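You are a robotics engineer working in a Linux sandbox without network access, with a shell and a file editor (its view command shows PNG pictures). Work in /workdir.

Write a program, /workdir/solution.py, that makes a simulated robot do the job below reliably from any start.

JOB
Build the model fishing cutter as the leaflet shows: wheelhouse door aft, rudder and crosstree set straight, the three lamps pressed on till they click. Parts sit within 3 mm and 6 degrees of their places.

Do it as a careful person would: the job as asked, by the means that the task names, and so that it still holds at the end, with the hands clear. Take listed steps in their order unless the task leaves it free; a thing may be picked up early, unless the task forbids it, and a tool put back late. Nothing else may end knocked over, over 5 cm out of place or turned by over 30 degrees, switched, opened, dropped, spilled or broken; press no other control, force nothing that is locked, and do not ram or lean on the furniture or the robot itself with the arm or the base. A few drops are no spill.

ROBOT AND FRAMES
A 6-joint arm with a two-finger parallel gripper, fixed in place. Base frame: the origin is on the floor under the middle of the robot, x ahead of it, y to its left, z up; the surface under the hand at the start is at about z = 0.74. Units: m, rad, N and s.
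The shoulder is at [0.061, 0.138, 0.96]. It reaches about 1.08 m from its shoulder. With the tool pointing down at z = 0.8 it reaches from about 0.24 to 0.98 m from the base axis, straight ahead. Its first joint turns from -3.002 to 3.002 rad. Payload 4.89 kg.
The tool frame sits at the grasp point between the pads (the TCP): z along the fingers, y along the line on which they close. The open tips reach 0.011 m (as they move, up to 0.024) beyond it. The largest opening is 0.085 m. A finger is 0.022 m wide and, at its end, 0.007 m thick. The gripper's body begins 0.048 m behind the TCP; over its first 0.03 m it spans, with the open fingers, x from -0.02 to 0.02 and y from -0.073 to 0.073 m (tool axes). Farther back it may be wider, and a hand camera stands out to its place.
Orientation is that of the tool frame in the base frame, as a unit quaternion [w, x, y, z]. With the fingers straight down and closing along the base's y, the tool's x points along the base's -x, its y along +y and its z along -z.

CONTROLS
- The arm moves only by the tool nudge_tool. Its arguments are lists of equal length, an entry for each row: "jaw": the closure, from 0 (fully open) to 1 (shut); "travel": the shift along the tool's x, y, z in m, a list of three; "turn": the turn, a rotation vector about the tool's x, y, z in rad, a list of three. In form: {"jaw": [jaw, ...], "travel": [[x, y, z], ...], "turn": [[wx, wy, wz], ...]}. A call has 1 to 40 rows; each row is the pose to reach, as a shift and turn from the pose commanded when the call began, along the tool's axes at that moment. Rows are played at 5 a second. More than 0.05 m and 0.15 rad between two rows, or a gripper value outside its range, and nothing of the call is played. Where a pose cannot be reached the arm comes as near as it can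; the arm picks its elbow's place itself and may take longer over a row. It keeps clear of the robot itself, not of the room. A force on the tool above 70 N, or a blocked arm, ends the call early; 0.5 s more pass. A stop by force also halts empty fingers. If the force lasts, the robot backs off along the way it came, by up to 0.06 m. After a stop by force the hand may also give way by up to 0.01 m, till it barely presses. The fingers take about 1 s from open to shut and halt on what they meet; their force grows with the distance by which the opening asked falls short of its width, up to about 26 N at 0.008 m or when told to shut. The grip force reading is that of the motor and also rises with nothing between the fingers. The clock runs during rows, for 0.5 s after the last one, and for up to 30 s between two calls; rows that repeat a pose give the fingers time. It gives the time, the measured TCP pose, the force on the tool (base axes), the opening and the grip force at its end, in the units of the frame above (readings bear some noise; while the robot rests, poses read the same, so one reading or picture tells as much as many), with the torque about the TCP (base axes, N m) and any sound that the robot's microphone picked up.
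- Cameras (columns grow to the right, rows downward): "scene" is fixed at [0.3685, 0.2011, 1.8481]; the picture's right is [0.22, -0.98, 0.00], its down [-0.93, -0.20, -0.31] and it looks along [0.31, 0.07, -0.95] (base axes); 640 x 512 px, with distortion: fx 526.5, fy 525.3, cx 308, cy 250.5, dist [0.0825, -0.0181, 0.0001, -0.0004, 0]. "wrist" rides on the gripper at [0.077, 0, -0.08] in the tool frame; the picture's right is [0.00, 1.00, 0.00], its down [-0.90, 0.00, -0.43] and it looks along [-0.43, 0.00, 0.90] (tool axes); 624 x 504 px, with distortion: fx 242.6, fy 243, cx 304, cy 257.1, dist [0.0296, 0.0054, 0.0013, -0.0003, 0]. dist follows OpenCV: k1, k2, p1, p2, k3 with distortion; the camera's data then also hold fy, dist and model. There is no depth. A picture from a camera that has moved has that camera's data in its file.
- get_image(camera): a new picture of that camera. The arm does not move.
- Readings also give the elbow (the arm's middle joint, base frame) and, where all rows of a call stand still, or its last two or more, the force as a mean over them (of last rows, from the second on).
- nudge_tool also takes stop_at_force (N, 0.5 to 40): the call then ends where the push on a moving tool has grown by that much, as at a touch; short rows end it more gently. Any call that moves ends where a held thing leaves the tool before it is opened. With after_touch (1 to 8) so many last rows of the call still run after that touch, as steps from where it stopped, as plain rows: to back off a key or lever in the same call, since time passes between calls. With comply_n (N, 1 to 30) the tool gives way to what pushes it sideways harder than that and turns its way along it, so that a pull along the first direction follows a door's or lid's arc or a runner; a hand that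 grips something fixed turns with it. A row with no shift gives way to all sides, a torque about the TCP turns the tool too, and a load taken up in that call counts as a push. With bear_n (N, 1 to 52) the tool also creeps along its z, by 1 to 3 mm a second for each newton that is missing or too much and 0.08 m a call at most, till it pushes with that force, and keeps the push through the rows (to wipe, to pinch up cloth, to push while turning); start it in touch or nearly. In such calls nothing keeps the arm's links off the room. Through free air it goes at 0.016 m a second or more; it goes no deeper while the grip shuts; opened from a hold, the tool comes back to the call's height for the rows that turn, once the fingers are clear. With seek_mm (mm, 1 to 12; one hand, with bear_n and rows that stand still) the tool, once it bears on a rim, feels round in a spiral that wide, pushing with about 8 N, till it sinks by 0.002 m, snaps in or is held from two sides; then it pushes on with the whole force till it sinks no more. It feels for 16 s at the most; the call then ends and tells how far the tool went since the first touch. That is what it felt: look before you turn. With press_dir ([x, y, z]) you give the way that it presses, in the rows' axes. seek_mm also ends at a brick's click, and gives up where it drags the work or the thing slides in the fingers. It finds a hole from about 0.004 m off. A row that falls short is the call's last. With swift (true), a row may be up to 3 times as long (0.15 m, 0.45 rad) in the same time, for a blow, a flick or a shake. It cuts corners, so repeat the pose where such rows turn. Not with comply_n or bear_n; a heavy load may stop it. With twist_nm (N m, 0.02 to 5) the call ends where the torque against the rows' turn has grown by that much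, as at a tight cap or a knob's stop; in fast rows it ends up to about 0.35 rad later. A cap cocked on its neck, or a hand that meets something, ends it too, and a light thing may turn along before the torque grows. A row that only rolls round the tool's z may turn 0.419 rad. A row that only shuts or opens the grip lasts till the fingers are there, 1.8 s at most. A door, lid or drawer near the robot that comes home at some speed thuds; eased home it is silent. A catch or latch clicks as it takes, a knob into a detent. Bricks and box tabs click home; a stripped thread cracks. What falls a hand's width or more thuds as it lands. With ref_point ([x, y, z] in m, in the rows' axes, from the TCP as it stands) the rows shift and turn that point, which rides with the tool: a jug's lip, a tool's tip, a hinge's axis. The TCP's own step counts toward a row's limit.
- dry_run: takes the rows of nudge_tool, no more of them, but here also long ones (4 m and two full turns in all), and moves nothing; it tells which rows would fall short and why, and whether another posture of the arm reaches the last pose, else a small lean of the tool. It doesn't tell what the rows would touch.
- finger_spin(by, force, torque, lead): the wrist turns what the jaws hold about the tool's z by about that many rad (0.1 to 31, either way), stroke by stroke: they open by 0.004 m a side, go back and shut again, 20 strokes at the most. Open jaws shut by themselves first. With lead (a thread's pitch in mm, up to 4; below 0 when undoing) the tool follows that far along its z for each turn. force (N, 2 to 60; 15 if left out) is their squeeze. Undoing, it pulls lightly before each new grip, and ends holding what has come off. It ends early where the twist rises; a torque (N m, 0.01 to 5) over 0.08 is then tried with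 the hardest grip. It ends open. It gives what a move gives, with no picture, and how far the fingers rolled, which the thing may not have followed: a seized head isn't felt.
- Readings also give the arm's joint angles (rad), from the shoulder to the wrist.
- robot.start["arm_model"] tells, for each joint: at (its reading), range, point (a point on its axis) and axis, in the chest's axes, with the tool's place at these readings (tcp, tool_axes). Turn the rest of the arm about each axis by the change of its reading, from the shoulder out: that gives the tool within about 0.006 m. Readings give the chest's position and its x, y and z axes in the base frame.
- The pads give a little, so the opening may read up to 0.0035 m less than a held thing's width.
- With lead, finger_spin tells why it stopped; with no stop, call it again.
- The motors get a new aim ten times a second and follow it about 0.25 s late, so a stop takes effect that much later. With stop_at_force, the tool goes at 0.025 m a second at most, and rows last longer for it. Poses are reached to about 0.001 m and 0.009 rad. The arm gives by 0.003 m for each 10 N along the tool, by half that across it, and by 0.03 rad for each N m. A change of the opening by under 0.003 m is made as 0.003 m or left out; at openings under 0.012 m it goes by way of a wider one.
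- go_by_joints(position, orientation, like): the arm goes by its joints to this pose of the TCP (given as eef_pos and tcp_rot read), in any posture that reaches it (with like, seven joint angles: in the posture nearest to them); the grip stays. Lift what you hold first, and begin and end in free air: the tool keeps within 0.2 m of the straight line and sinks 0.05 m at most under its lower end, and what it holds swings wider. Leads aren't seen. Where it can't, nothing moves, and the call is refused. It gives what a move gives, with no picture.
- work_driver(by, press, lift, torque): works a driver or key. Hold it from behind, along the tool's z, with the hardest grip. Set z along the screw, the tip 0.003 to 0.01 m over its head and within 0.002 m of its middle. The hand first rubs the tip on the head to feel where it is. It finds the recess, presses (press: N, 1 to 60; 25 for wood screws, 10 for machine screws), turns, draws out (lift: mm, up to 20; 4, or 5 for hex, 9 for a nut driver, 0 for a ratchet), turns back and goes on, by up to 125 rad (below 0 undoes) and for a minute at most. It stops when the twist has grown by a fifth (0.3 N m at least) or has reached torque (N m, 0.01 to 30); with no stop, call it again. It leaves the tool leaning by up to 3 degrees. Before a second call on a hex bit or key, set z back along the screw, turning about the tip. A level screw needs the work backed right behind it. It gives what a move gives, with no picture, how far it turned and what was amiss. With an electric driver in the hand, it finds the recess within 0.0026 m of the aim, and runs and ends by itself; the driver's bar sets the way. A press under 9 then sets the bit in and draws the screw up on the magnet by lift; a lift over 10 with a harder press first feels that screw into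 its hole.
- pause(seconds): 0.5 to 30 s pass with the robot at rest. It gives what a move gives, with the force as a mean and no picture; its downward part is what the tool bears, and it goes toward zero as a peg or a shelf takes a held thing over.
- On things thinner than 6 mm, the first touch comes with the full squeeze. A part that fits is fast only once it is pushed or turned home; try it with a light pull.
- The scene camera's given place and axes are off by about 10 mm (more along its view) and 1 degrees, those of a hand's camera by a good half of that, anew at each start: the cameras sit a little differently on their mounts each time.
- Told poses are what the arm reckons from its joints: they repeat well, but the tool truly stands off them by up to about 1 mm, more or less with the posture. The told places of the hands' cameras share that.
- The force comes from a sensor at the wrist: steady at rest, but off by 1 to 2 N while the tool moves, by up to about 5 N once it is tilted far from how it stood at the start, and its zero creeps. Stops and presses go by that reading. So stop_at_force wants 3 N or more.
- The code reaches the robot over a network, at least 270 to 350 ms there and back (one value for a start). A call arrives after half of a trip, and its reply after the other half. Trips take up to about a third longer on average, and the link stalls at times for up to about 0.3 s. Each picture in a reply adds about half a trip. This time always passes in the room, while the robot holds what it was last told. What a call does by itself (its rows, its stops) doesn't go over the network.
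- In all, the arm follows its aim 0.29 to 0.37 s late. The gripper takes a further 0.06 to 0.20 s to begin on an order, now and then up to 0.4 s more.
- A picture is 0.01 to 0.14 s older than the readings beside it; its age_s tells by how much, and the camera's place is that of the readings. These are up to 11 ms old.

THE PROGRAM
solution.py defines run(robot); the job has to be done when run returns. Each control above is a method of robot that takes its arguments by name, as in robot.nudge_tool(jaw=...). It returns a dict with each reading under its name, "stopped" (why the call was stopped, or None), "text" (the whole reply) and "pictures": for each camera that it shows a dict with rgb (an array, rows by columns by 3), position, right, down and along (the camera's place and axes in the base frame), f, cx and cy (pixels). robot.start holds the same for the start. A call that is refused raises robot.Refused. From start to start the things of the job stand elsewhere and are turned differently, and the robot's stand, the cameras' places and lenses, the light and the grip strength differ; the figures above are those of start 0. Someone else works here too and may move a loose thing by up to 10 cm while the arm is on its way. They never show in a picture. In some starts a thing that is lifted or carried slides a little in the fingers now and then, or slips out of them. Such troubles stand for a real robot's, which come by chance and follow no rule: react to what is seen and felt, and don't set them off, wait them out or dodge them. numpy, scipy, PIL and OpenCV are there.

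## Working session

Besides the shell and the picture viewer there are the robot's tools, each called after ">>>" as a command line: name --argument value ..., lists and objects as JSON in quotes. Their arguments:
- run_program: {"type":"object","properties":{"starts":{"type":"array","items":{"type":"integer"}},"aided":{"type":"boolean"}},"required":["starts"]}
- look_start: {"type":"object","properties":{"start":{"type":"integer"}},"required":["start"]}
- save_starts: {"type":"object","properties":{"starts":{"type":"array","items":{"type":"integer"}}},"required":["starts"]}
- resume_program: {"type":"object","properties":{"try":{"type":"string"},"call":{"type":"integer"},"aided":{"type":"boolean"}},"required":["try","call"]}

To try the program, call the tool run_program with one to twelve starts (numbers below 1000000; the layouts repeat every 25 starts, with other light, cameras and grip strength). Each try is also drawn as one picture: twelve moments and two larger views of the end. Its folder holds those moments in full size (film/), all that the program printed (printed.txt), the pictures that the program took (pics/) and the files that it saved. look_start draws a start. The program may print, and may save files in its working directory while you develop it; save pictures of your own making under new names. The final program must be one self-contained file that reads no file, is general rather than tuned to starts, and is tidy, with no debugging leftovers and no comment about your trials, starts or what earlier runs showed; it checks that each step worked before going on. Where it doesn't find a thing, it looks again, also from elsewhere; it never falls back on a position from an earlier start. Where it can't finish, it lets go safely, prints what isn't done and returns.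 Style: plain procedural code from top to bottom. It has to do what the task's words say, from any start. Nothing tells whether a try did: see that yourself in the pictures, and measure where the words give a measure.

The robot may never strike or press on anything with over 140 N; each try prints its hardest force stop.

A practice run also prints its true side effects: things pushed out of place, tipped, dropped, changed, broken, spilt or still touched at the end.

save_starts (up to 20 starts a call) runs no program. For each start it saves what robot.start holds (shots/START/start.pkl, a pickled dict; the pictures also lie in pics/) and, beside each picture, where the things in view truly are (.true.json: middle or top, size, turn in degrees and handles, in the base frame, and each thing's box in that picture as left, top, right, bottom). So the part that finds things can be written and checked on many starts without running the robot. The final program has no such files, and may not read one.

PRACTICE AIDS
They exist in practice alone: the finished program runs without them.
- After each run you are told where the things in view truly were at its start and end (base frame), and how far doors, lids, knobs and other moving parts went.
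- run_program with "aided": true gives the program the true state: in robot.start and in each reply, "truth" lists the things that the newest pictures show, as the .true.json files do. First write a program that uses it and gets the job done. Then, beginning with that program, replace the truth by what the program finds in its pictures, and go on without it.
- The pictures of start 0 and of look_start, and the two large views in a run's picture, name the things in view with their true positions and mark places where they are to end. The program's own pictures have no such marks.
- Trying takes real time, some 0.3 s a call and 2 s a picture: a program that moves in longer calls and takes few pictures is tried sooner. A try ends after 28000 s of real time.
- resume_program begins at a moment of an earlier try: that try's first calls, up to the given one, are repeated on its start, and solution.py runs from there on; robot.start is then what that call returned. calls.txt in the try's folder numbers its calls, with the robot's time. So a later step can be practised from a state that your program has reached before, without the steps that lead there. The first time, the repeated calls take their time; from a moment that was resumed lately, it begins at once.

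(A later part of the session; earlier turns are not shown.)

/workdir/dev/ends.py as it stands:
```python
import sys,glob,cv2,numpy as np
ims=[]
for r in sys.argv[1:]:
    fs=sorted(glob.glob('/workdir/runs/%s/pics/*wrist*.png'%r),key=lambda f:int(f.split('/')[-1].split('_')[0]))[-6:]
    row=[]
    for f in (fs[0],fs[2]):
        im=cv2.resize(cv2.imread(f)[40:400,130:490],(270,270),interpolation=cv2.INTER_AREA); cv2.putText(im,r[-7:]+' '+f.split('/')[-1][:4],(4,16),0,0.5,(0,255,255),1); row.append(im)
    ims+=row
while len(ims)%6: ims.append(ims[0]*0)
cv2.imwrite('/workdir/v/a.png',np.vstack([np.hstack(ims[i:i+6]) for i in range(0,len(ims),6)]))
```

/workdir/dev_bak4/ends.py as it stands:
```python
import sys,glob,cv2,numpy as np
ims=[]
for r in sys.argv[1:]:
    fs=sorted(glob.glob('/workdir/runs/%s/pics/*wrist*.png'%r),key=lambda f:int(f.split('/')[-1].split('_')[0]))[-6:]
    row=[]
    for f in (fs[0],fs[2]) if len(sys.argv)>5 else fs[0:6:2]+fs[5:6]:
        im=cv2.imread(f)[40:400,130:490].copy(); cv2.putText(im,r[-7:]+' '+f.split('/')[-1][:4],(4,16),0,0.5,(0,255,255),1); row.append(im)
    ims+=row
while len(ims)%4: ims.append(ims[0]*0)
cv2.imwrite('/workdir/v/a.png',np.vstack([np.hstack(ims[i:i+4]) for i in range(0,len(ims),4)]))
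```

>>> run_program --starts '[87,88,89,90,91,92,93,94,95,96,97,98]'

```text
start 87: the program ran to its end; ended at 1485 s after 459 calls; force stops 0; side effects: none; picture: runs/032_start87/film.png
truly, at the start (base frame, m): cutter hull middle [0.753, -0.639, 0.821], turned -51.0 degrees; engine casing middle [0.405, -0.899, 0.76], turned -156.0 degrees; wheelhouse middle [0.441, -0.561, 0.76], turned 68.0 degrees; wheelhouse roof middle [0.301, -0.711, 0.744], turned -51.0 degrees; funnel middle [0.39, -0.661, 0.764], turned 152.0 degrees; fish hatch middle [0.54, -0.686, 0.755], turned -41.0 degrees; lifebuoy middle [0.634, -0.697, 0.745], turned -148.0 degrees; fish box middle [0.248, -0.605, 0.751], turned -170.0 degrees; fish box middle [0.365, -0.594, 0.751], turned -162.0 degrees; capstan middle [0.419, -0.446, 0.752], turned 52.0 degrees; main mast middle [0.852, -0.39, 0.822], turned -135.0 degrees; crosstree middle [0.218, -0.786, 0.744], turned 70.0 degrees; mizzen mast middle [0.836, -0.326, 0.82], turned -135.0 degrees; danish flag middle [0.786, -0.297, 0.782], turned -135.0 degrees; rudder middle [0.747, -0.255, 0.792], turned -135.0 degrees; red side lamp middle [0.493, -0.37, 0.747], turned 59.0 degrees
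truly, at the end (base frame, m): cutter hull middle [0.63, -0.498, 0.821], turned -57.0 degrees; engine casing middle [0.586, -0.431, 0.842], turned -57.0 degrees; wheelhouse middle [0.576, -0.414, 0.862], turned -57.0 degrees; wheelhouse roof middle [0.576, -0.414, 0.886], turned -57.0 degrees; funnel middle [0.603, -0.458, 0.866], turned 172.0 degrees; fish hatch middle [0.633, -0.503, 0.842], turned -57.0 degrees; lifebuoy middle [0.633, -0.504, 0.848], turned 159.0 degrees; fish box middle [0.66, -0.545, 0.853], turned -57.0 degrees; fish box middle [0.66, -0.545, 0.835], turned -57.0 degrees; capstan middle [0.706, -0.616, 0.834], turned 57.0 degrees; main mast middle [0.682, -0.579, 0.892], turned -162.0 degrees; crosstree middle [0.682, -0.579, 0.931], turned 123.0 degrees; mizzen mast middle [0.528, -0.341, 0.89], turned -57.0 degrees; danish flag middle [0.533, -0.351, 0.957], turned -56.0 degrees; rudder middle [0.514, -0.32, 0.798], turned -57.0 degrees; red side lamp middle [0.588, -0.405, 0.904], turned -32.0 degrees
The cutter is built.

start 88: the program ran to its end; ended at 1178 s after 387 calls; force stops 0; side effects: none; picture: runs/032_start88/film.png
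truly, at the start (base frame, m): cutter hull middle [0.604, -0.51, 0.821], turned 144.0 degrees; engine casing middle [0.309, -0.772, 0.76], turned 161.0 degrees; wheelhouse middle [0.406, -0.856, 0.76], turned -41.0 degrees; wheelhouse roof middle [0.226, -0.5, 0.744], turned -103.0 degrees; funnel middle [0.532, -0.625, 0.764], turned 145.0 degrees; fish hatch middle [0.07, -0.849, 0.755], turned -58.0 degrees; lifebuoy middle [0.583, -0.692, 0.745], turned -16.0 degrees; fish box middle [0.217, -0.83, 0.751], turned 99.0 degrees; fish box middle [0.298, -0.649, 0.751], turned -137.0 degrees; capstan middle [0.398, -0.355, 0.752], turned 130.0 degrees; main mast middle [0.733, -0.299, 0.822], turned -139.0 degrees; crosstree middle [0.126, -0.622, 0.744], turned -19.0 degrees; mizzen mast middle [0.722, -0.234, 0.82], turned -139.0 degrees; danish flag middle [0.674, -0.201, 0.782], turned -139.0 degrees; rudder middle [0.638, -0.157, 0.792], turned -139.0 degrees; red side lamp middle [0.507, -0.263, 0.747], turned -104.0 degrees
truly, at the end (base frame, m): cutter hull middle [0.563, -0.487, 0.821], turned 165.0 degrees; engine casing middle [0.64, -0.508, 0.842], turned 165.0 degrees; wheelhouse middle [0.66, -0.513, 0.862], turned 165.0 degrees; wheelhouse roof middle [0.66, -0.513, 0.886], turned -15.0 degrees; funnel middle [0.609, -0.5, 0.866], turned -180.0 degrees; fish hatch middle [0.556, -0.485, 0.842], turned -15.0 degrees; lifebuoy middle [0.556, -0.485, 0.848], turned -17.0 degrees; fish box middle [0.508, -0.472, 0.853], turned 165.0 degrees; fish box middle [0.508, -0.472, 0.835], turned -15.0 degrees; capstan middle [0.427, -0.451, 0.834], turned 147.0 degrees; main mast middle [0.47, -0.462, 0.892], turned -164.0 degrees; crosstree middle [0.47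, -0.462, 0.931], turned -15.0 degrees; mizzen mast middle [0.744, -0.535, 0.89], turned 165.0 degrees; danish flag middle [0.733, -0.533, 0.957], turned 165.0 degrees; rudder middle [0.768, -0.542, 0.798], turned 165.0 degrees; red side lamp middle [0.656, -0.528, 0.904], turned -137.0 degrees
The cutter is built.

start 89: the program ran to its end; ended at 1256 s after 392 calls; force stops 0; side effects: none; picture: runs/032_start89/film.png
truly, at the start (base frame, m): cutter hull middle [0.562, -0.654, 0.821], turned -135.0 degrees; engine casing middle [0.372, -0.923, 0.76], turned 68.0 degrees; wheelhouse middle [0.349, -0.812, 0.76], turned -165.0 degrees; wheelhouse roof middle [0.242, -0.868, 0.744], turned 83.0 degrees; funnel middle [0.672, -0.437, 0.764], turned 168.0 degrees; fish hatch middle [0.487, -0.441, 0.755], turned 58.0 degrees; lifebuoy middle [0.544, -0.808, 0.745], turned 132.0 degrees; fish box middle [0.397, -0.55, 0.751], turned 105.0 degrees; fish box middle [0.364, -0.654, 0.751], turned 110.0 degrees; capstan middle [0.5, -0.566, 0.752], turned -130.0 degrees; main mast middle [0.841, -0.458, 0.822], turned -133.0 degrees; crosstree middle [0.274, -0.658, 0.744], turned -163.0 degrees; mizzen mast middle [0.823, -0.394, 0.82], turned -133.0 degrees; danish flag middle [0.771, -0.367, 0.782], turned -133.0 degrees; rudder middle [0.731, -0.327, 0.792], turned -133.0 degrees; red side lamp middle [0.784, -0.66, 0.747], turned 120.0 degrees
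truly, at the end (base frame, m): cutter hull middle [0.208, -0.828, 0.821], turned -171.0 degrees; engine casing middle [0.288, -0.817, 0.842], turned -171.0 degrees; wheelhouse middle [0.308, -0.814, 0.862], turned -171.0 degrees; wheelhouse roof middle [0.307, -0.814, 0.886], turned 9.0 degrees; funnel middle [0.256, -0.822, 0.866], turned 69.0 degrees; fish hatch middle [0.202, -0.829, 0.842], turned 8.0 degrees; lifebuoy middle [0.201, -0.83, 0.848], turned 67.0 degrees; fish box middle [0.153, -0.837, 0.835], turned 9.0 degrees; fish box middle [0.154, -0.838, 0.853], turned -171.0 degrees; capstan middle [0.07, -0.849, 0.834], turned 172.0 degrees; main mast middle [0.113, -0.843, 0.892], turned 159.0 degrees; crosstree middle [0.113, -0.843, 0.931], turned -172.0 degrees; mizzen mast middle [0.394, -0.801, 0.89], turned -171.0 degrees; danish flag middle [0.383, -0.803, 0.957], turned -173.0 degrees; rudder middle [0.419, -0.797, 0.798], turned -171.0 degrees; red side lamp middle [0.31, -0.829, 0.904], turned -154.0 degrees
The cutter is built.

start 90: the program ran to its end; ended at 1378 s after 425 calls; force stops 0; side effects: none; picture: runs/032_start90/film.png
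truly, at the start (base frame, m): cutter hull middle [0.52, -0.595, 0.821], turned 47.0 degrees; engine casing middle [0.206, -0.93, 0.76], turned 124.0 degrees; wheelhouse middle [0.304, -0.778, 0.76], turned 86.0 degrees; wheelhouse roof middle [0.339, -0.582, 0.744], turned -180.0 degrees; funnel middle [0.289, -0.702, 0.764], turned -100.0 degrees; fish hatch middle [0.175, -0.771, 0.755], turned -150.0 degrees; lifebuoy middle [0.365, -0.861, 0.745], turned 161.0 degrees; fish box middle [0.251, -0.557, 0.751], turned 127.0 degrees; fish box middle [0.47, -0.482, 0.751], turned 159.0 degrees; capstan middle [0.52, -0.746, 0.752], turned -64.0 degrees; main mast middle [0.779, -0.397, 0.822], turned -118.0 degrees; crosstree middle [0.084, -0.843, 0.744], turned -150.0 degrees; mizzen mast middle [0.745, -0.34, 0.82], turned -118.0 degrees; danish flag middle [0.689, -0.327, 0.782], turned -118.0 degrees; rudder middle [0.639, -0.298, 0.792], turned -118.0 degrees; red side lamp middle [0.538, -0.337, 0.747], turned -100.0 degrees
truly, at the end (base frame, m): cutter hull middle [0.52, -0.595, 0.821], turned 47.0 degrees; engine casing middle [0.465, -0.653, 0.842], turned 48.0 degrees; wheelhouse middle [0.451, -0.669, 0.862], turned 48.0 degrees; wheelhouse roof middle [0.451, -0.669, 0.886], turned -132.0 degrees; funnel middle [0.486, -0.629, 0.866], turned -131.0 degrees; fish hatch middle [0.525, -0.59, 0.842], turned -133.0 degrees; lifebuoy middle [0.524, -0.591, 0.848], turned 136.0 degrees; fish box middle [0.558, -0.554, 0.853], turned 48.0 degrees; fish box middle [0.558, -0.554, 0.835], turned -133.0 degrees; capstan middle [0.615, -0.492, 0.834], turned 53.0 degrees; main mast middle [0.586, -0.524, 0.892], turned -133.0 degrees; crosstree middle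 [0.585, -0.524, 0.931], turned -133.0 degrees; mizzen mast middle [0.393, -0.733, 0.89], turned 47.0 degrees; danish flag middle [0.4, -0.724, 0.957], turned 47.0 degrees; rudder middle [0.376, -0.751, 0.798], turned 48.0 degrees; red side lamp middle [0.44, -0.658, 0.904], turned 132.0 degrees
The cutter is built.

start 91: the program ran to its end; ended at 1280 s after 414 calls; force stops 0; side effects: none; picture: runs/032_start91/film.png
truly, at the start (base frame, m): cutter hull middle [0.538, -0.556, 0.821], turned -138.0 degrees; engine casing middle [0.481, -0.79, 0.76], turned -142.0 degrees; wheelhouse middle [0.347, -0.846, 0.76], turned 140.0 degrees; wheelhouse roof middle [0.177, -0.664, 0.744], turned -158.0 degrees; funnel middle [0.571, -0.328, 0.764], turned -55.0 degrees; fish hatch middle [0.367, -0.952, 0.755], turned -39.0 degrees; lifebuoy middle [0.771, -0.617, 0.745], turned -27.0 degrees; fish box middle [0.245, -0.584, 0.751], turned -179.0 degrees; fish box middle [0.625, -0.687, 0.751], turned -134.0 degrees; capstan middle [0.704, -0.372, 0.752], turned -10.0 degrees; main mast middle [0.897, -0.406, 0.822], turned -136.0 degrees; crosstree middle [0.247, -0.944, 0.744], turned 160.0 degrees; mizzen mast middle [0.881, -0.341, 0.82], turned -136.0 degrees; danish flag middle [0.832, -0.312, 0.782], turned -136.0 degrees; rudder middle [0.793, -0.269, 0.792], turned -136.0 degrees; red side lamp middle [0.632, -0.631, 0.747], turned -154.0 degrees
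truly, at the end (base frame, m): cutter hull middle [0.499, -0.534, 0.821], turned -128.0 degrees; engine casing middle [0.549, -0.471, 0.842], turned -129.0 degrees; wheelhouse middle [0.561, -0.456, 0.862], turned -128.0 degrees; wheelhouse roof middle [0.561, -0.456, 0.886], turned -128.0 degrees; funnel middle [0.529, -0.496, 0.866], turned -108.0 degrees; fish hatch middle [0.495, -0.539, 0.842], turned 53.0 degrees; lifebuoy middle [0.494, -0.539, 0.848], turned -69.0 degrees; fish box middle [0.465, -0.578, 0.853], turned -128.0 degrees; fish box middle [0.464, -0.578, 0.835], turned -128.0 degrees; capstan middle [0.412, -0.644, 0.834], turned -16.0 degrees; main mast middle [0.439, -0.609, 0.892], turned -157.0 degrees; crosstree middle [0.439, -0.609, 0.931], turned -127.0 degrees; green side lamp middle [0.549, -0.445, 0.904], turned 112.0 degrees; masthead lamp middle [0.439, -0.609, 0.963], turned 149.0 degrees
The cutter is built.

start 92: the program ran to its end; ended at 1117 s after 359 calls; force stops 0; side effects: none; picture: runs/032_start92/film.png
truly, at the start (base frame, m): cutter hull middle [0.491, -0.655, 0.821], turned -135.0 degrees; engine casing middle [0.365, -0.935, 0.76], turned -167.0 degrees; wheelhouse middle [0.312, -0.827, 0.76], turned -21.0 degrees; wheelhouse roof middle [0.244, -0.889, 0.744], turned -34.0 degrees; funnel middle [0.297, -0.619, 0.764], turned -107.0 degrees; fish hatch middle [0.249, -0.711, 0.755], turned 2.0 degrees; lifebuoy middle [0.159, -0.647, 0.745], turned 7.0 degrees; fish box middle [0.186, -0.784, 0.751], turned 129.0 degrees; fish box middle [0.476, -0.519, 0.751], turned 9.0 degrees; capstan middle [0.645, -0.706, 0.752], turned -72.0 degrees; main mast middle [0.714, -0.43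, 0.822], turned -150.0 degrees; crosstree middle [0.144, -0.73, 0.744], turned -9.0 degrees; mizzen mast middle [0.715, -0.364, 0.82], turned -150.0 degrees; danish flag middle [0.674, -0.323, 0.782], turned -150.0 degrees; rudder middle [0.647, -0.272, 0.792], turned -150.0 degrees; red side lamp middle [0.389, -0.619, 0.747], turned 119.0 degrees
truly, at the end (base frame, m): cutter hull middle [0.491, -0.654, 0.821], turned -135.0 degrees; engine casing middle [0.548, -0.597, 0.842], turned -135.0 degrees; wheelhouse middle [0.562, -0.583, 0.862], turned -135.0 degrees; wheelhouse roof middle [0.562, -0.583, 0.886], turned -135.0 degrees; funnel middle [0.525, -0.62, 0.866], turned -128.0 degrees; fish hatch middle [0.487, -0.659, 0.842], turned -135.0 degrees; lifebuoy middle [0.486, -0.658, 0.848], turned 17.0 degrees; fish box middle [0.451, -0.694, 0.853], turned 45.0 degrees; fish box middle [0.452, -0.694, 0.835], turned 45.0 degrees; capstan middle [0.392, -0.754, 0.834], turned -146.0 degrees; main mast middle [0.423, -0.723, 0.892], turned -179.0 degrees; crosstree middle [0.423, -0.723, 0.931], turned -134.0 degrees; mizzen mast middle [0.623, -0.522, 0.89], turned -135.0 degrees; red side lamp middle [0.573, -0.595, 0.904], turned -46.0 degrees; green side lamp middle [0.551, -0.572, 0.904], turned -137.0 degrees; masthead lamp middle [0.423, -0.723, 0.963], turned -104.0 degrees
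The cutter is built.

start 93: the program ran to its end; ended at 1589 s after 448 calls; force stops 0; side effects: none; picture: runs/032_start93/film.png
truly, at the start (base frame, m): cutter hull middle [0.308, -0.678, 0.821], turned -135.0 degrees; engine casing middle [0.134, -0.928, 0.76], turned -58.0 degrees; wheelhouse middle [-0.017, -0.786, 0.76], turned 65.0 degrees; wheelhouse roof middle [0.254, -0.898, 0.744], turned 51.0 degrees; funnel middle [0.205, -0.598, 0.764], turned -146.0 degrees; fish hatch middle [0.069, -0.811, 0.755], turned -137.0 degrees; lifebuoy middle [0.307, -0.835, 0.745], turned -160.0 degrees; fish box middle [0.069, -0.708, 0.751], turned -17.0 degrees; fish box middle [0.289, -0.522, 0.751], turned 20.0 degrees; capstan middle [0.448, -0.688, 0.752], turned -175.0 degrees; main mast middle [0.602, -0.432, 0.822], turned -106.0 degrees; crosstree middle [-0.153, -0.851, 0.744], turned -119.0 degrees; mizzen mast middle [0.557, -0.384, 0.82], turned -106.0 degrees; danish flag middle [0.499, -0.383, 0.782], turned -106.0 degrees; rudder middle [0.445, -0.366, 0.792], turned -106.0 degrees; red side lamp middle [0.574, -0.738, 0.747], turned 6.0 degrees
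truly, at the end (base frame, m): cutter hull middle [0.308, -0.677, 0.821], turned -135.0 degrees; engine casing middle [0.365, -0.62, 0.842], turned -135.0 degrees; wheelhouse middle [0.379, -0.606, 0.862], turned -136.0 degrees; wheelhouse roof middle [0.379, -0.607, 0.886], turned 44.0 degrees; funnel middle [0.343, -0.643, 0.866], turned -154.0 degrees; fish hatch middle [0.304, -0.681, 0.842], turned -135.0 degrees; lifebuoy middle [0.303, -0.681, 0.848], turned -136.0 degrees; fish box middle [0.268, -0.717, 0.853], turned 45.0 degrees; fish box middle [0.268, -0.717, 0.835], turned -135.0 degrees; capstan middle [0.208, -0.776, 0.834], turned -55.0 degrees; main mast middle [0.239, -0.745, 0.892], turned -150.0 degrees; crosstree middle [0.24, -0.746, 0.931], turned -135.0 degrees; mizzen mast middle [0.441, -0.545, 0.89], turned -135.0 degrees; danish flag middle [0.433, -0.554, 0.957], turned -136.0 degrees; rudder middle [0.459, -0.527, 0.798], turned -134.0 degrees; red side lamp middle [0.391, -0.618, 0.904], turned 94.0 degrees
The cutter is built.

start 94: the program ran to its end; ended at 1279 s after 387 calls; force stops 0; side effects: none; picture: runs/032_start94/film.png
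truly, at the start (base frame, m): cutter hull middle [0.627, -0.607, 0.821], turned -135.0 degrees; engine casing middle [0.268, -0.803, 0.76], turned -47.0 degrees; wheelhouse middle [0.699, -0.702, 0.76], turned 124.0 degrees; wheelhouse roof middle [0.269, -0.982, 0.744], turned -6.0 degrees; funnel middle [0.451, -0.421, 0.764], turned 56.0 degrees; fish hatch middle [0.176, -0.928, 0.755], turned -42.0 degrees; lifebuoy middle [0.499, -0.384, 0.745], turned -45.0 degrees; fish box middle [0.377, -0.573, 0.751], turned 114.0 degrees; fish box middle [0.403, -0.806, 0.751], turned 178.0 degrees; capstan middle [0.231, -0.647, 0.752], turned 111.0 degrees; main mast middle [0.85, -0.408, 0.822], turned -124.0 degrees; crosstree middle [0.171, -0.75, 0.744], turned -85.0 degrees; mizzen mast middle [0.821, -0.348, 0.82], turned -124.0 degrees; danish flag middle [0.766, -0.329, 0.782], turned -124.0 degrees; rudder middle [0.72, -0.297, 0.792], turned -124.0 degrees; red side lamp middle [0.279, -0.712, 0.747], turned 73.0 degrees
truly, at the end (base frame, m): cutter hull middle [0.585, -0.587, 0.821], turned -144.0 degrees; engine casing middle [0.65, -0.54, 0.842], turned -145.0 degrees; wheelhouse middle [0.667, -0.529, 0.862], turned -142.0 degrees; wheelhouse roof middle [0.667, -0.529, 0.886], turned 36.0 degrees; funnel middle [0.624, -0.558, 0.866], turned -3.0 degrees; fish hatch middle [0.58, -0.59, 0.842], turned 36.0 degrees; lifebuoy middle [0.58, -0.59, 0.848], turned -72.0 degrees; fish box middle [0.539, -0.62, 0.835], turned 36.0 degrees; fish box middle [0.539, -0.62, 0.853], turned 36.0 degrees; capstan middle [0.471, -0.669, 0.834], turned 91.0 degrees; main mast middle [0.506, -0.644, 0.892], turned -162.0 degrees; crosstree middle [0.506, -0.643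, 0.931], turned -147.0 degrees; mizzen mast middle [0.737, -0.478, 0.89], turned -144.0 degrees; danish flag middle [0.728, -0.485, 0.956], turned -145.0 degrees; rudder middle [0.758, -0.464, 0.798], turned -146.0 degrees; red side lamp middle [0.676, -0.542, 0.904], turned -98.0 degrees
The cutter is built.

start 95: the program ran to its end; ended at 2653 s after 668 calls; force stops 0; side effects: none; picture: runs/032_start95/film.png
truly, at the start (base frame, m): cutter hull middle [0.569, -0.576, 0.821], turned -132.0 degrees; engine casing middle [0.368, -0.934, 0.76], turned 81.0 degrees; wheelhouse middle [0.332, -0.796, 0.76], turned -116.0 degrees; wheelhouse roof middle [0.529, -0.795, 0.744], turned 107.0 degrees; funnel middle [0.34, -0.513, 0.764], turned -128.0 degrees; fish hatch middle [0.2, -0.73, 0.755], turned 134.0 degrees; lifebuoy middle [0.669, -0.767, 0.745], turned 177.0 degrees; fish box middle [0.527, -0.362, 0.751], turned -85.0 degrees; fish box middle [0.173, -0.664, 0.751], turned 105.0 degrees; capstan middle [0.446, -0.359, 0.752], turned 168.0 degrees; main mast middle [0.823, -0.378, 0.822], turned -135.0 degrees; crosstree middle [0.221, -0.918, 0.744], turned -18.0 degrees; mizzen mast middle [0.807, -0.314, 0.82], turned -135.0 degrees; danish flag middle [0.757, -0.284, 0.782], turned -135.0 degrees; rudder middle [0.718, -0.243, 0.792], turned -135.0 degrees; red side lamp middle [0.441, -0.546, 0.747], turned 25.0 degrees
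truly, at the end (base frame, m): cutter hull middle [0.503, -0.427, 0.821], turned -117.0 degrees; engine casing middle [0.539, -0.355, 0.842], turned -117.0 degrees; wheelhouse roof middle [0.548, -0.337, 0.886], turned -117.0 degrees; funnel middle [0.525, -0.385, 0.866], turned -146.0 degrees; fish hatch middle [0.499, -0.432, 0.842], turned 63.0 degrees; lifebuoy middle [0.5, -0.431, 0.848], turned -103.0 degrees; fish box middle [0.478, -0.477, 0.835], turned -117.0 degrees; fish box middle [0.478, -0.477, 0.853], turned 63.0 degrees; capstan middle [0.44, -0.552, 0.834], turned -158.0 degrees; main mast middle [0.821, -0.385, 0.822], turned -135.0 degrees; crosstree middle [0.221, -0.918, 0.744], turned -18.0 degrees; mizzen mast middle [0.881, -0.373, 0.754], turned 116.0 degrees; danish flag middle [0.756, -0.29, 0.781], turned -136.0 degrees; rudder middle [0.599, -0.237, 0.798], turned -120.0 degrees; masthead lamp middle [0.295, -0.579, 0.747], turned 91.0 degrees; spar rack middle [0.774, -0.311, 0.775], turned -136.0 degrees
Not done (the mizzen mast would not go in its place): mizzen mast, main mast, flag, crosstree, yellow lamp.

start 96: the program ran to its end; ended at 1109 s after 362 calls; force stops 0; side effects: none; picture: runs/032_start96/film.png
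truly, at the start (base frame, m): cutter hull middle [0.527, -0.616, 0.821], turned -134.0 degrees; engine casing middle [0.675, -0.743, 0.76], turned -68.0 degrees; wheelhouse middle [0.284, -0.843, 0.76], turned 0.0 degrees; wheelhouse roof middle [0.483, -0.866, 0.744], turned 148.0 degrees; funnel middle [0.535, -0.395, 0.764], turned 77.0 degrees; fish hatch middle [0.156, -0.906, 0.755], turned 10.0 degrees; lifebuoy middle [0.426, -0.436, 0.745], turned 65.0 degrees; fish box middle [0.481, -0.505, 0.751], turned -78.0 degrees; fish box middle [0.333, -0.549, 0.751], turned 122.0 degrees; capstan middle [0.573, -0.814, 0.752], turned -39.0 degrees; main mast middle [0.852, -0.49, 0.822], turned -122.0 degrees; crosstree middle [0.236, -0.703, 0.744], turned -44.0 degrees; mizzen mast middle [0.822, -0.431, 0.82], turned -122.0 degrees; danish flag middle [0.766, -0.413, 0.782], turned -122.0 degrees; rudder middle [0.719, -0.382, 0.792], turned -122.0 degrees; red side lamp middle [0.709, -0.618, 0.747], turned 138.0 degrees
truly, at the end (base frame, m): cutter hull middle [0.527, -0.616, 0.821], turned -134.0 degrees; engine casing middle [0.583, -0.558, 0.842], turned -135.0 degrees; wheelhouse middle [0.598, -0.544, 0.862], turned -134.0 degrees; wheelhouse roof middle [0.598, -0.544, 0.886], turned 45.0 degrees; funnel middle [0.561, -0.58, 0.866], turned 25.0 degrees; fish hatch middle [0.523, -0.62, 0.842], turned 45.0 degrees; lifebuoy middle [0.523, -0.62, 0.848], turned 60.0 degrees; fish box middle [0.488, -0.657, 0.835], turned -135.0 degrees; fish box middle [0.488, -0.657, 0.853], turned 45.0 degrees; capstan middle [0.428, -0.716, 0.834], turned -42.0 degrees; main mast middle [0.459, -0.685, 0.892], turned -164.0 degrees; crosstree middle [0.459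, -0.684, 0.931], turned -134.0 degrees; mizzen mast middle [0.658, -0.482, 0.89], turned -134.0 degrees; danish flag middle [0.65, -0.49, 0.957], turned -134.0 degrees; rudder middle [0.676, -0.464, 0.798], turned -135.0 degrees; green side lamp middle [0.586, -0.533, 0.904], turned 106.0 degrees
The cutter is built.

start 97: the program ran to its end; ended at 1296 s after 406 calls; force stops 0; side effects: none; picture: runs/032_start97/film.png
truly, at the start (base frame, m): cutter hull middle [0.689, -0.236, 0.821], turned -135.0 degrees; engine casing middle [0.487, -0.451, 0.76], turned -75.0 degrees; wheelhouse middle [0.47, -0.131, 0.76], turned -69.0 degrees; wheelhouse roof middle [0.444, -0.293, 0.744], turned 138.0 degrees; funnel middle [0.823, 0.005, 0.764], turned 105.0 degrees; fish hatch middle [0.553, -0.175, 0.755], turned -9.0 degrees; lifebuoy middle [0.924, -0.136, 0.745], turned -28.0 degrees; fish box middle [0.4, -0.225, 0.751], turned -96.0 degrees; fish box middle [0.474, -0.599, 0.751], turned -53.0 degrees; capstan middle [0.711, -0.349, 0.752], turned 88.0 degrees; main mast middle [0.946, 0.08, 0.822], turned -126.0 degrees; crosstree middle [0.363, -0.358, 0.744], turned -60.0 degrees; mizzen mast middle [0.92, 0.141, 0.82], turned -126.0 degrees; danish flag middle [0.866, 0.162, 0.782], turned -126.0 degrees; rudder middle [0.821, 0.197, 0.792], turned -126.0 degrees; red side lamp middle [1.064, -0.152, 0.747], turned 105.0 degrees
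truly, at the end (base frame, m): cutter hull middle [0.693, -0.168, 0.821], turned -109.0 degrees; engine casing middle [0.72, -0.092, 0.842], turned -109.0 degrees; wheelhouse middle [0.726, -0.073, 0.862], turned -109.0 degrees; wheelhouse roof middle [0.726, -0.073, 0.886], turned -109.0 degrees; funnel middle [0.709, -0.123, 0.866], turned 154.0 degrees; fish hatch middle [0.691, -0.173, 0.842], turned -109.0 degrees; lifebuoy middle [0.692, -0.174, 0.848], turned -81.0 degrees; fish box middle [0.675, -0.222, 0.835], turned -109.0 degrees; fish box middle [0.674, -0.221, 0.853], turned -109.0 degrees; capstan middle [0.647, -0.3, 0.834], turned 49.0 degrees; main mast middle [0.661, -0.259, 0.892], turned -154.0 degrees; crosstree middle [0.662, -0.259, 0.931], turned -109.0 degrees; mizzen mast middle [0.754, 0.009, 0.89], turned -109.0 degrees; rudder middle [0.763, 0.033, 0.798], turned -110.0 degrees; red side lamp middle [0.741, -0.078, 0.904], turned 164.0 degrees; green side lamp middle [0.711, -0.067, 0.904], turned -132.0 degrees
The cutter is built.

start 98: the program ran to its end; ended at 1181 s after 391 calls; force stops 0; side effects: none; picture: runs/032_start98/film.png
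truly, at the start (base frame, m): cutter hull middle [0.598, -0.473, 0.821], turned 145.0 degrees; engine casing middle [0.245, -0.826, 0.76], turned -111.0 degrees; wheelhouse middle [0.278, -0.683, 0.76], turned -31.0 degrees; wheelhouse roof middle [0.113, -0.711, 0.744], turned -49.0 degrees; funnel middle [0.462, -0.61, 0.764], turned 136.0 degrees; fish hatch middle [0.148, -0.637, 0.755], turned -45.0 degrees; lifebuoy middle [0.384, -0.214, 0.745], turned -40.0 degrees; fish box middle [0.369, -0.57, 0.751], turned -54.0 degrees; fish box middle [0.192, -0.527, 0.751], turned 130.0 degrees; capstan middle [0.468, -0.206, 0.752], turned -27.0 degrees; main mast middle [0.872, -0.341, 0.822], turned -115.0 degrees; crosstree middle [0.235, -0.576, 0.744], turned -53.0 degrees; mizzen mast middle [0.835, -0.286, 0.82], turned -115.0 degrees; danish flag middle [0.778, -0.275, 0.782], turned -115.0 degrees; rudder middle [0.727, -0.25, 0.792], turned -115.0 degrees; red side lamp middle [0.316, -0.536, 0.747], turned -57.0 degrees
truly, at the end (base frame, m): cutter hull middle [0.57, -0.45, 0.821], turned 146.0 degrees; engine casing middle [0.636, -0.495, 0.842], turned 146.0 degrees; wheelhouse middle [0.653, -0.507, 0.862], turned 147.0 degrees; wheelhouse roof middle [0.654, -0.507, 0.886], turned -34.0 degrees; funnel middle [0.609, -0.477, 0.866], turned 154.0 degrees; fish hatch middle [0.564, -0.447, 0.842], turned -34.0 degrees; lifebuoy middle [0.565, -0.446, 0.848], turned -35.0 degrees; fish box middle [0.524, -0.418, 0.853], turned -34.0 degrees; fish box middle [0.524, -0.419, 0.835], turned 146.0 degrees; capstan middle [0.454, -0.372, 0.834], turned -42.0 degrees; main mast middle [0.49, -0.396, 0.892], turned -139.0 degrees; crosstree middle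 [0.49, -0.396, 0.931], turned -34.0 degrees; mizzen mast middle [0.725, -0.555, 0.89], turned 146.0 degrees; danish flag middle [0.716, -0.548, 0.957], turned 146.0 degrees; rudder middle [0.747, -0.568, 0.798], turned 149.0 degrees; red side lamp middle [0.644, -0.52, 0.904], turned 84.0 degrees
The cutter is built.
```

View /workdir/runs/032_start95/film.png

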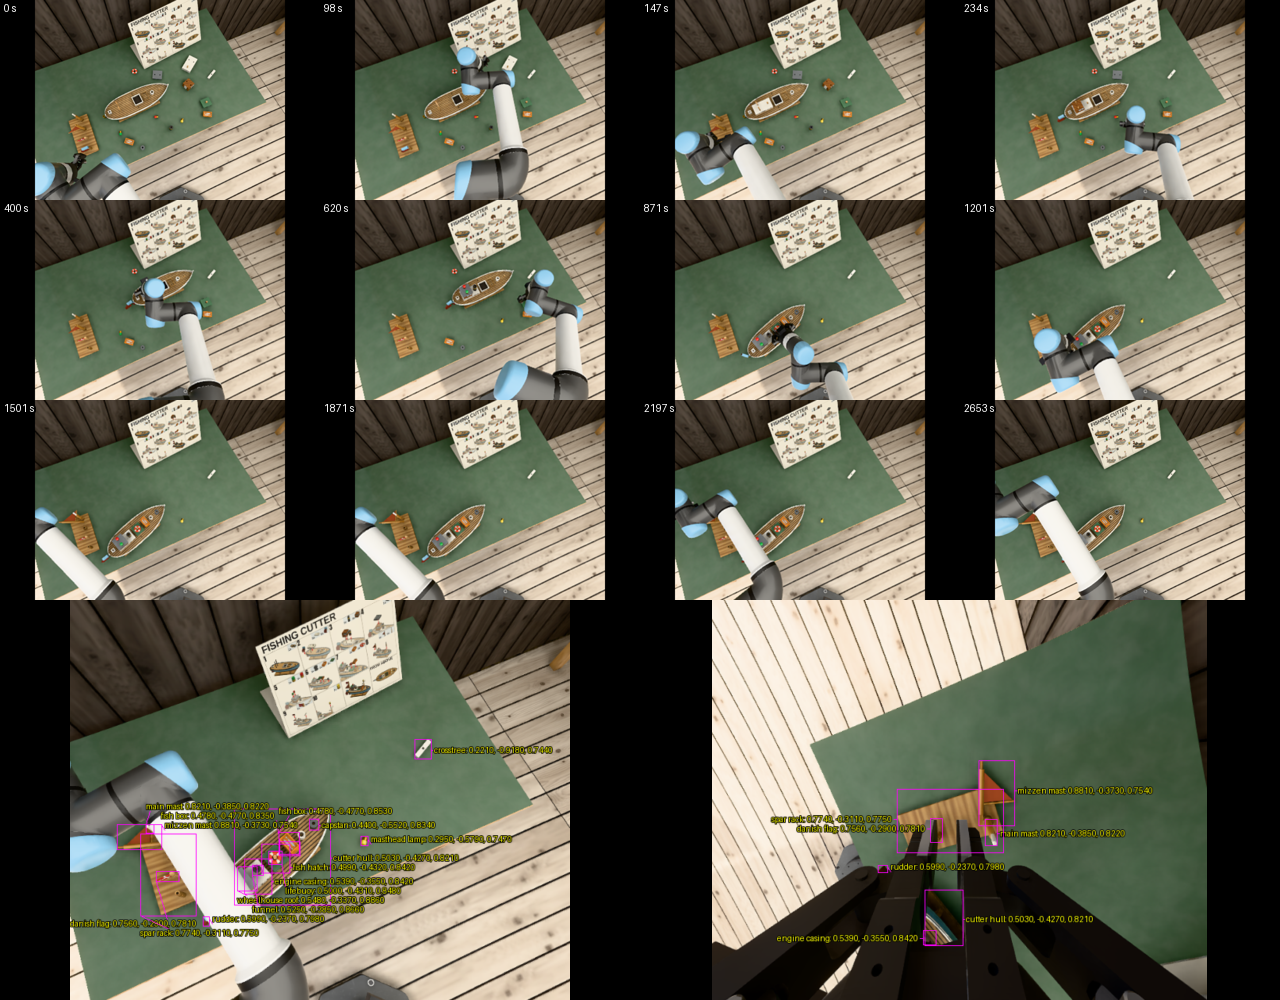

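```bash
cd /workdir/dev; python ends.py $(cd ../runs; ls -d 032_* | grep -v start95); cp ../v/a.png ../v/b.png; cat rp.py sh.py; sed -n '255,300p' ../runs/032_start95/calls.txt | cut -c1-200 | paste - - - 
```

```text
exec(open('h.py').read())
from PIL import Image
def pic(run,n):
    d=json.load(open('/workdir/runs/%s/pics/%03d_wrist.json'%(run,n))); d['rgb']=np.array(Image.open('/workdir/runs/%s/pics/%03d_wrist.png'%(run,n)).convert('RGB')); return d
def pics_of(run): return sorted(int(os.path.basename(f)[:-10]) for f in glob.glob('/workdir/runs/%s/pics/*_wrist.png'%run))[1:]
def rview(run,n,width=85.2):
    p=pic(run,n); v=make_view(p,state['camera'],state['gain']); v['raw']=p['rgb']; v['n']=n
    v['fingers']=[dict(shape=shape(finger_solids(width,0.8)),pose=np.eye(4),on='hand')]; return v
def replay_survey(run):
    global look, go
    s=int(run.split('start')[1]); ns=iter(pics_of(run))
    class R: start=pickle.load(open('/workdir/shots/%d/start.pkl'%s,'rb'))
    def look():
        v=rview(run,next(ns)); state['hand']=v['hand']; return v
    def go(*a,**k): return True
    begin(R); survey(); pickle.dump(frozen(),open('/tmp/state%d.pkl'%s,'wb'))
if __name__=='__main__' and 'rp.py' in sys.argv[0]:
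    for run in sys.argv[1:]: replay_survey(run); print(run,{k:six(where(t))[[0,1,5]] for k,t in state['kit'].items()})
import sys,glob,os,numpy as np
from PIL import Image
from geo import sheet
run=sys.argv[1]; calls=[int(l.split()[0]) for l in open('/workdir/runs/%s/calls.txt'%run) if 'get_image' in l]
fs=sorted(glob.glob('/workdir/runs/%s/pics/*_wrist.png'%run))[1:]
m=dict(zip(calls,fs)); want=[int(a) for a in sys.argv[4:]]
if len(want)==2 and want[1]<0: want=[c for c in calls if want[0]<=c<=-want[1]]
sheet([np.array(Image.open(m[c]).convert('RGB')) for c in want],int(sys.argv[2]),'a.png',float(sys.argv[3]),want)
255 844.0 s nudge_tool	256 846.6 s nudge_tool	257 846.9 s get_image
258 849.5 s nudge_tool	259 852.1 s nudge_tool	260 870.9 s nudge_tool
261 873.4 s nudge_tool	262 875.8 s nudge_tool	263 876.2 s get_image
264 883.0 s nudge_tool	265 885.9 s nudge_tool	266 886.2 s get_image
267 891.4 s nudge_tool	268 891.8 s get_image	269 900.4 s nudge_tool
270 900.7 s get_image	271 910.0 s nudge_tool	272 910.3 s get_image
273 918.6 s nudge_tool	274 926.7 s nudge_tool	275 932.2 s nudge_tool
276 932.5 s get_image	277 937.8 s nudge_tool	278 938.0 s get_image
279 946.3 s nudge_tool	280 946.6 s get_image	281 955.8 s nudge_tool
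282 956.1 s get_image	283 966.3 s nudge_tool	284 971.3 s nudge_tool
285 973.7 s nudge_tool	286 974.0 s get_image	287 979.2 s nudge_tool
288 979.5 s get_image	289 987.5 s nudge_tool	290 987.9 s get_image
291 996.5 s nudge_tool	292 998.1 s nudge_tool	293 998.5 s get_image
294 1018.1 s nudge_tool	295 1018.4 s get_image	296 1022.6 s nudge_tool
297 1024.9 s nudge_tool	298 1028.5 s nudge_tool	299 1030.5 s nudge_tool
300 1032.6 s nudge_tool		
```

View /workdir/v/b.png

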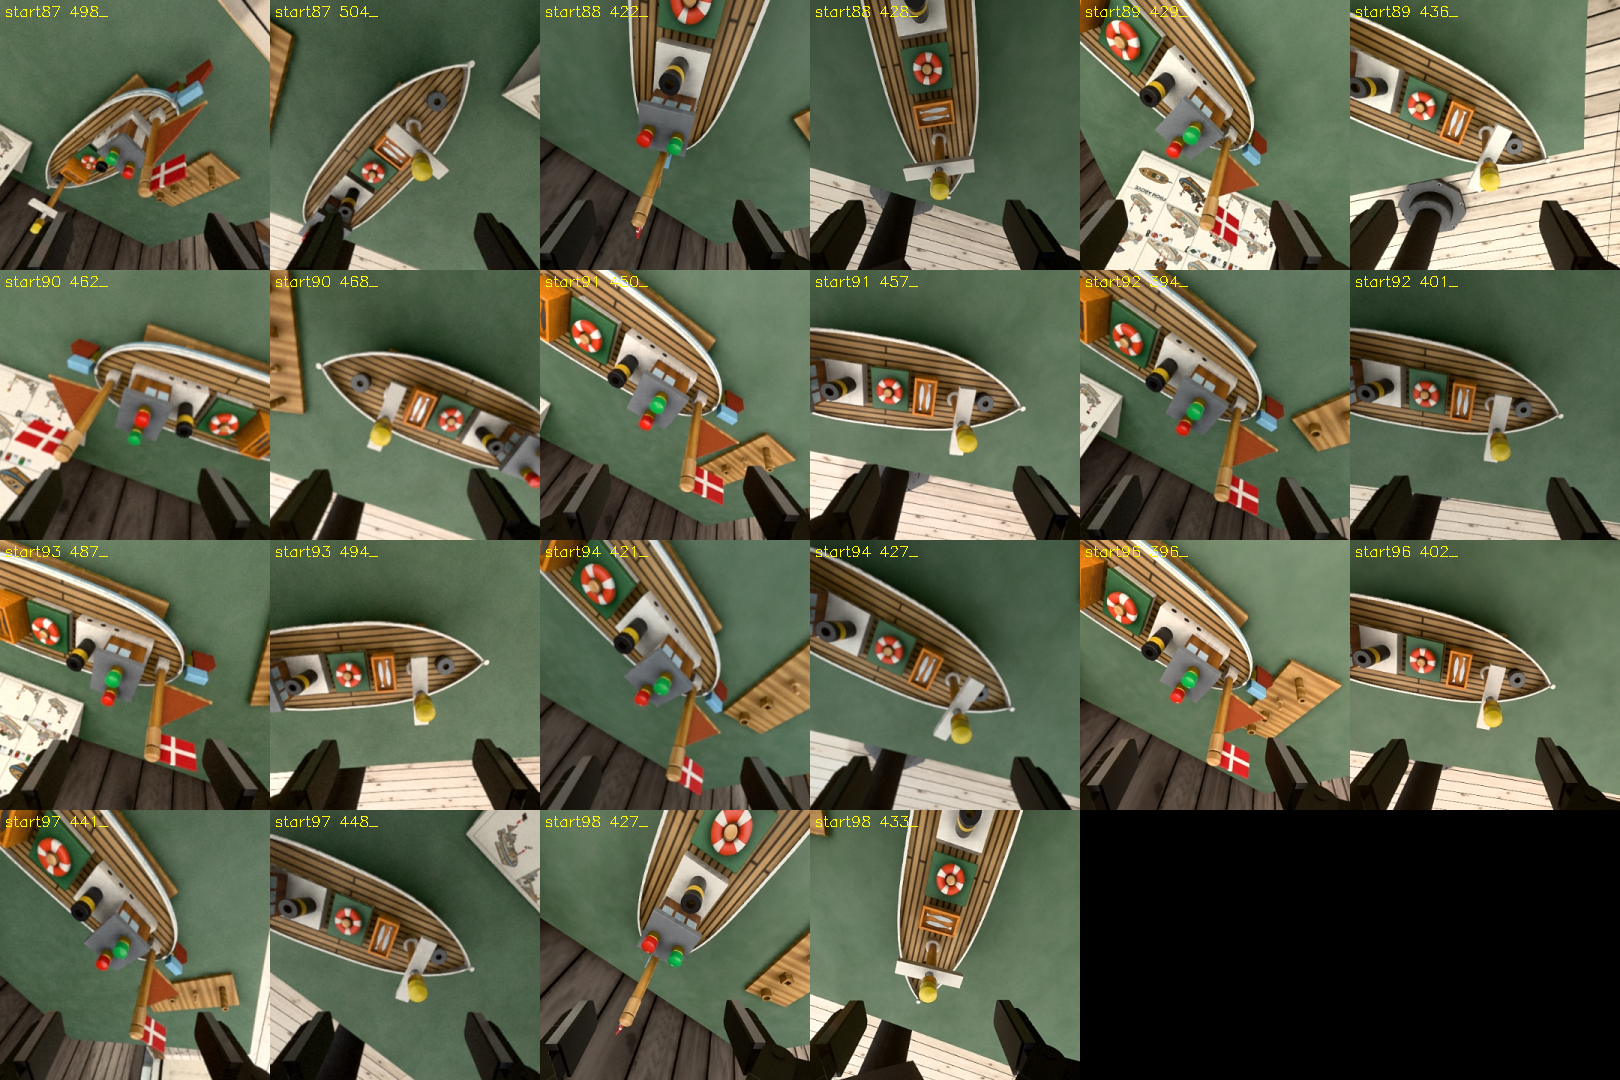

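```bash
cd /workdir/dev; python - <<'E'
L=[l.split() for l in open('/workdir/runs/032_start95/calls.txt')]
s='';p=0
for l in L[290:]:
    t=float(l[1]); s+=('[%s]'%l[0] if 'get_image' in l[3] else '%d'%round(t-p))+' '; p=t
print(s)
E
python sh.py 032_start95 5 0.5 293 -385
```

```text
996 2 [293] 20 [295] 4 2 4 2 2 2 [302] 9 8 2 [306] 5 [308] 8 [310] 9 [312] 8 8 5 [316] 5 [318] 8 [320] 9 [322] 10 5 [325] 4 2 3 3 3 [331] 3 3 18 2 18 2 2 1 [340] 2 4 18 2 18 2 2 2 [349] 3 4 18 2 18 2 2 3 3 [359] 2 4 18 2 18 2 2 1 [368] 2 4 18 2 18 2 2 2 [377] 2 3 [380] 5 [382] 7 [384] 8 [386] 23 8 4 [390] 4 2 2 3 2 2 [397] 5 [399] 8 [401] 8 [403] 24 8 4 [407] 4 2 2 3 2 2 [414] 5 [416] 7 [418] 8 [420] 25 8 4 [424] 4 2 2 3 2 3 [431] 5 [433] 7 [435] 8 [437] 26 8 4 [441] 4 2 2 3 2 3 [448] 5 [450] 7 [452] 8 [454] 24 9 4 [458] 4 2 2 2 2 3 [465] 5 [467] 7 [469] 8 [471] 24 8 4 [475] 4 2 2 2 2 3 [482] 5 [484] 7 [486] 8 [488] 24 8 4 [492] 4 2 2 3 2 3 [499] 5 [501] 7 [503] 8 [505] 23 8 4 [509] 4 2 2 3 2 3 [516] 5 [518] 7 [520] 8 [522] 24 8 4 [526] 4 2 2 3 2 3 [533] 5 [535] 7 [537] 8 [539] 24 8 4 [543] 4 2 2 3 2 3 [550] 5 [552] 8 [554] 8 [556] 24 8 4 [560] 4 2 2 3 2 3 [567] 5 [569] 7 [571] 8 [573] 24 8 4 [577] 4 2 2 3 2 3 [584] 5 [586] 7 [588] 8 [590] 22 8 4 [594] 4 2 2 3 2 3 [601] 5 [603] 8 [605] 8 [607] 24 9 3 [611] 4 2 2 3 2 3 [618] 5 [620] 7 [622] 8 [624] 23 8 3 [628] 4 2 2 3 2 3 [635] 5 [637] 7 [639] 8 [641] 23 8 3 [645] 4 2 2 3 2 3 [652] 5 [654] 8 [656] 8 [658] 25 8 3 [662] 4 2 2 3 2 3 
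```

View /workdir/v/a.png

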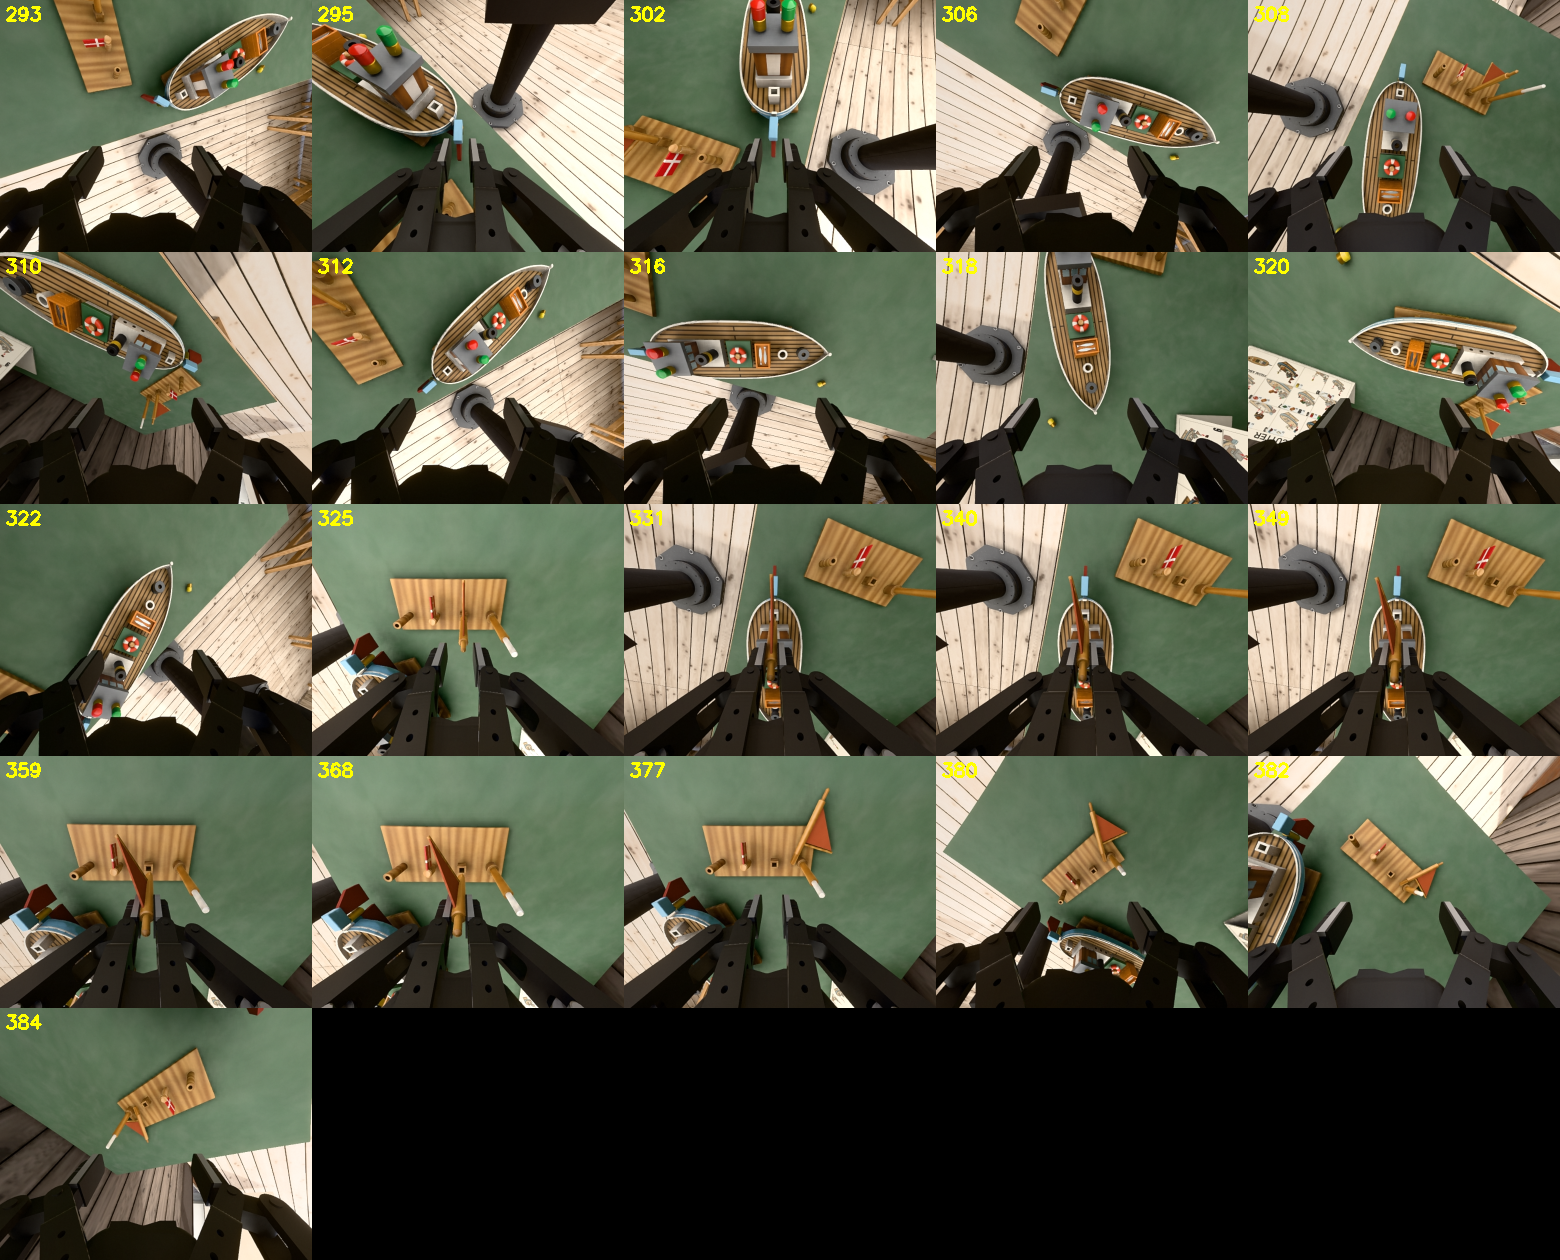

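>>> save_starts --starts '[95]'

```text
shots/95: start.pkl, pics/000_scene.true.json, pics/000_wrist.true.json
```

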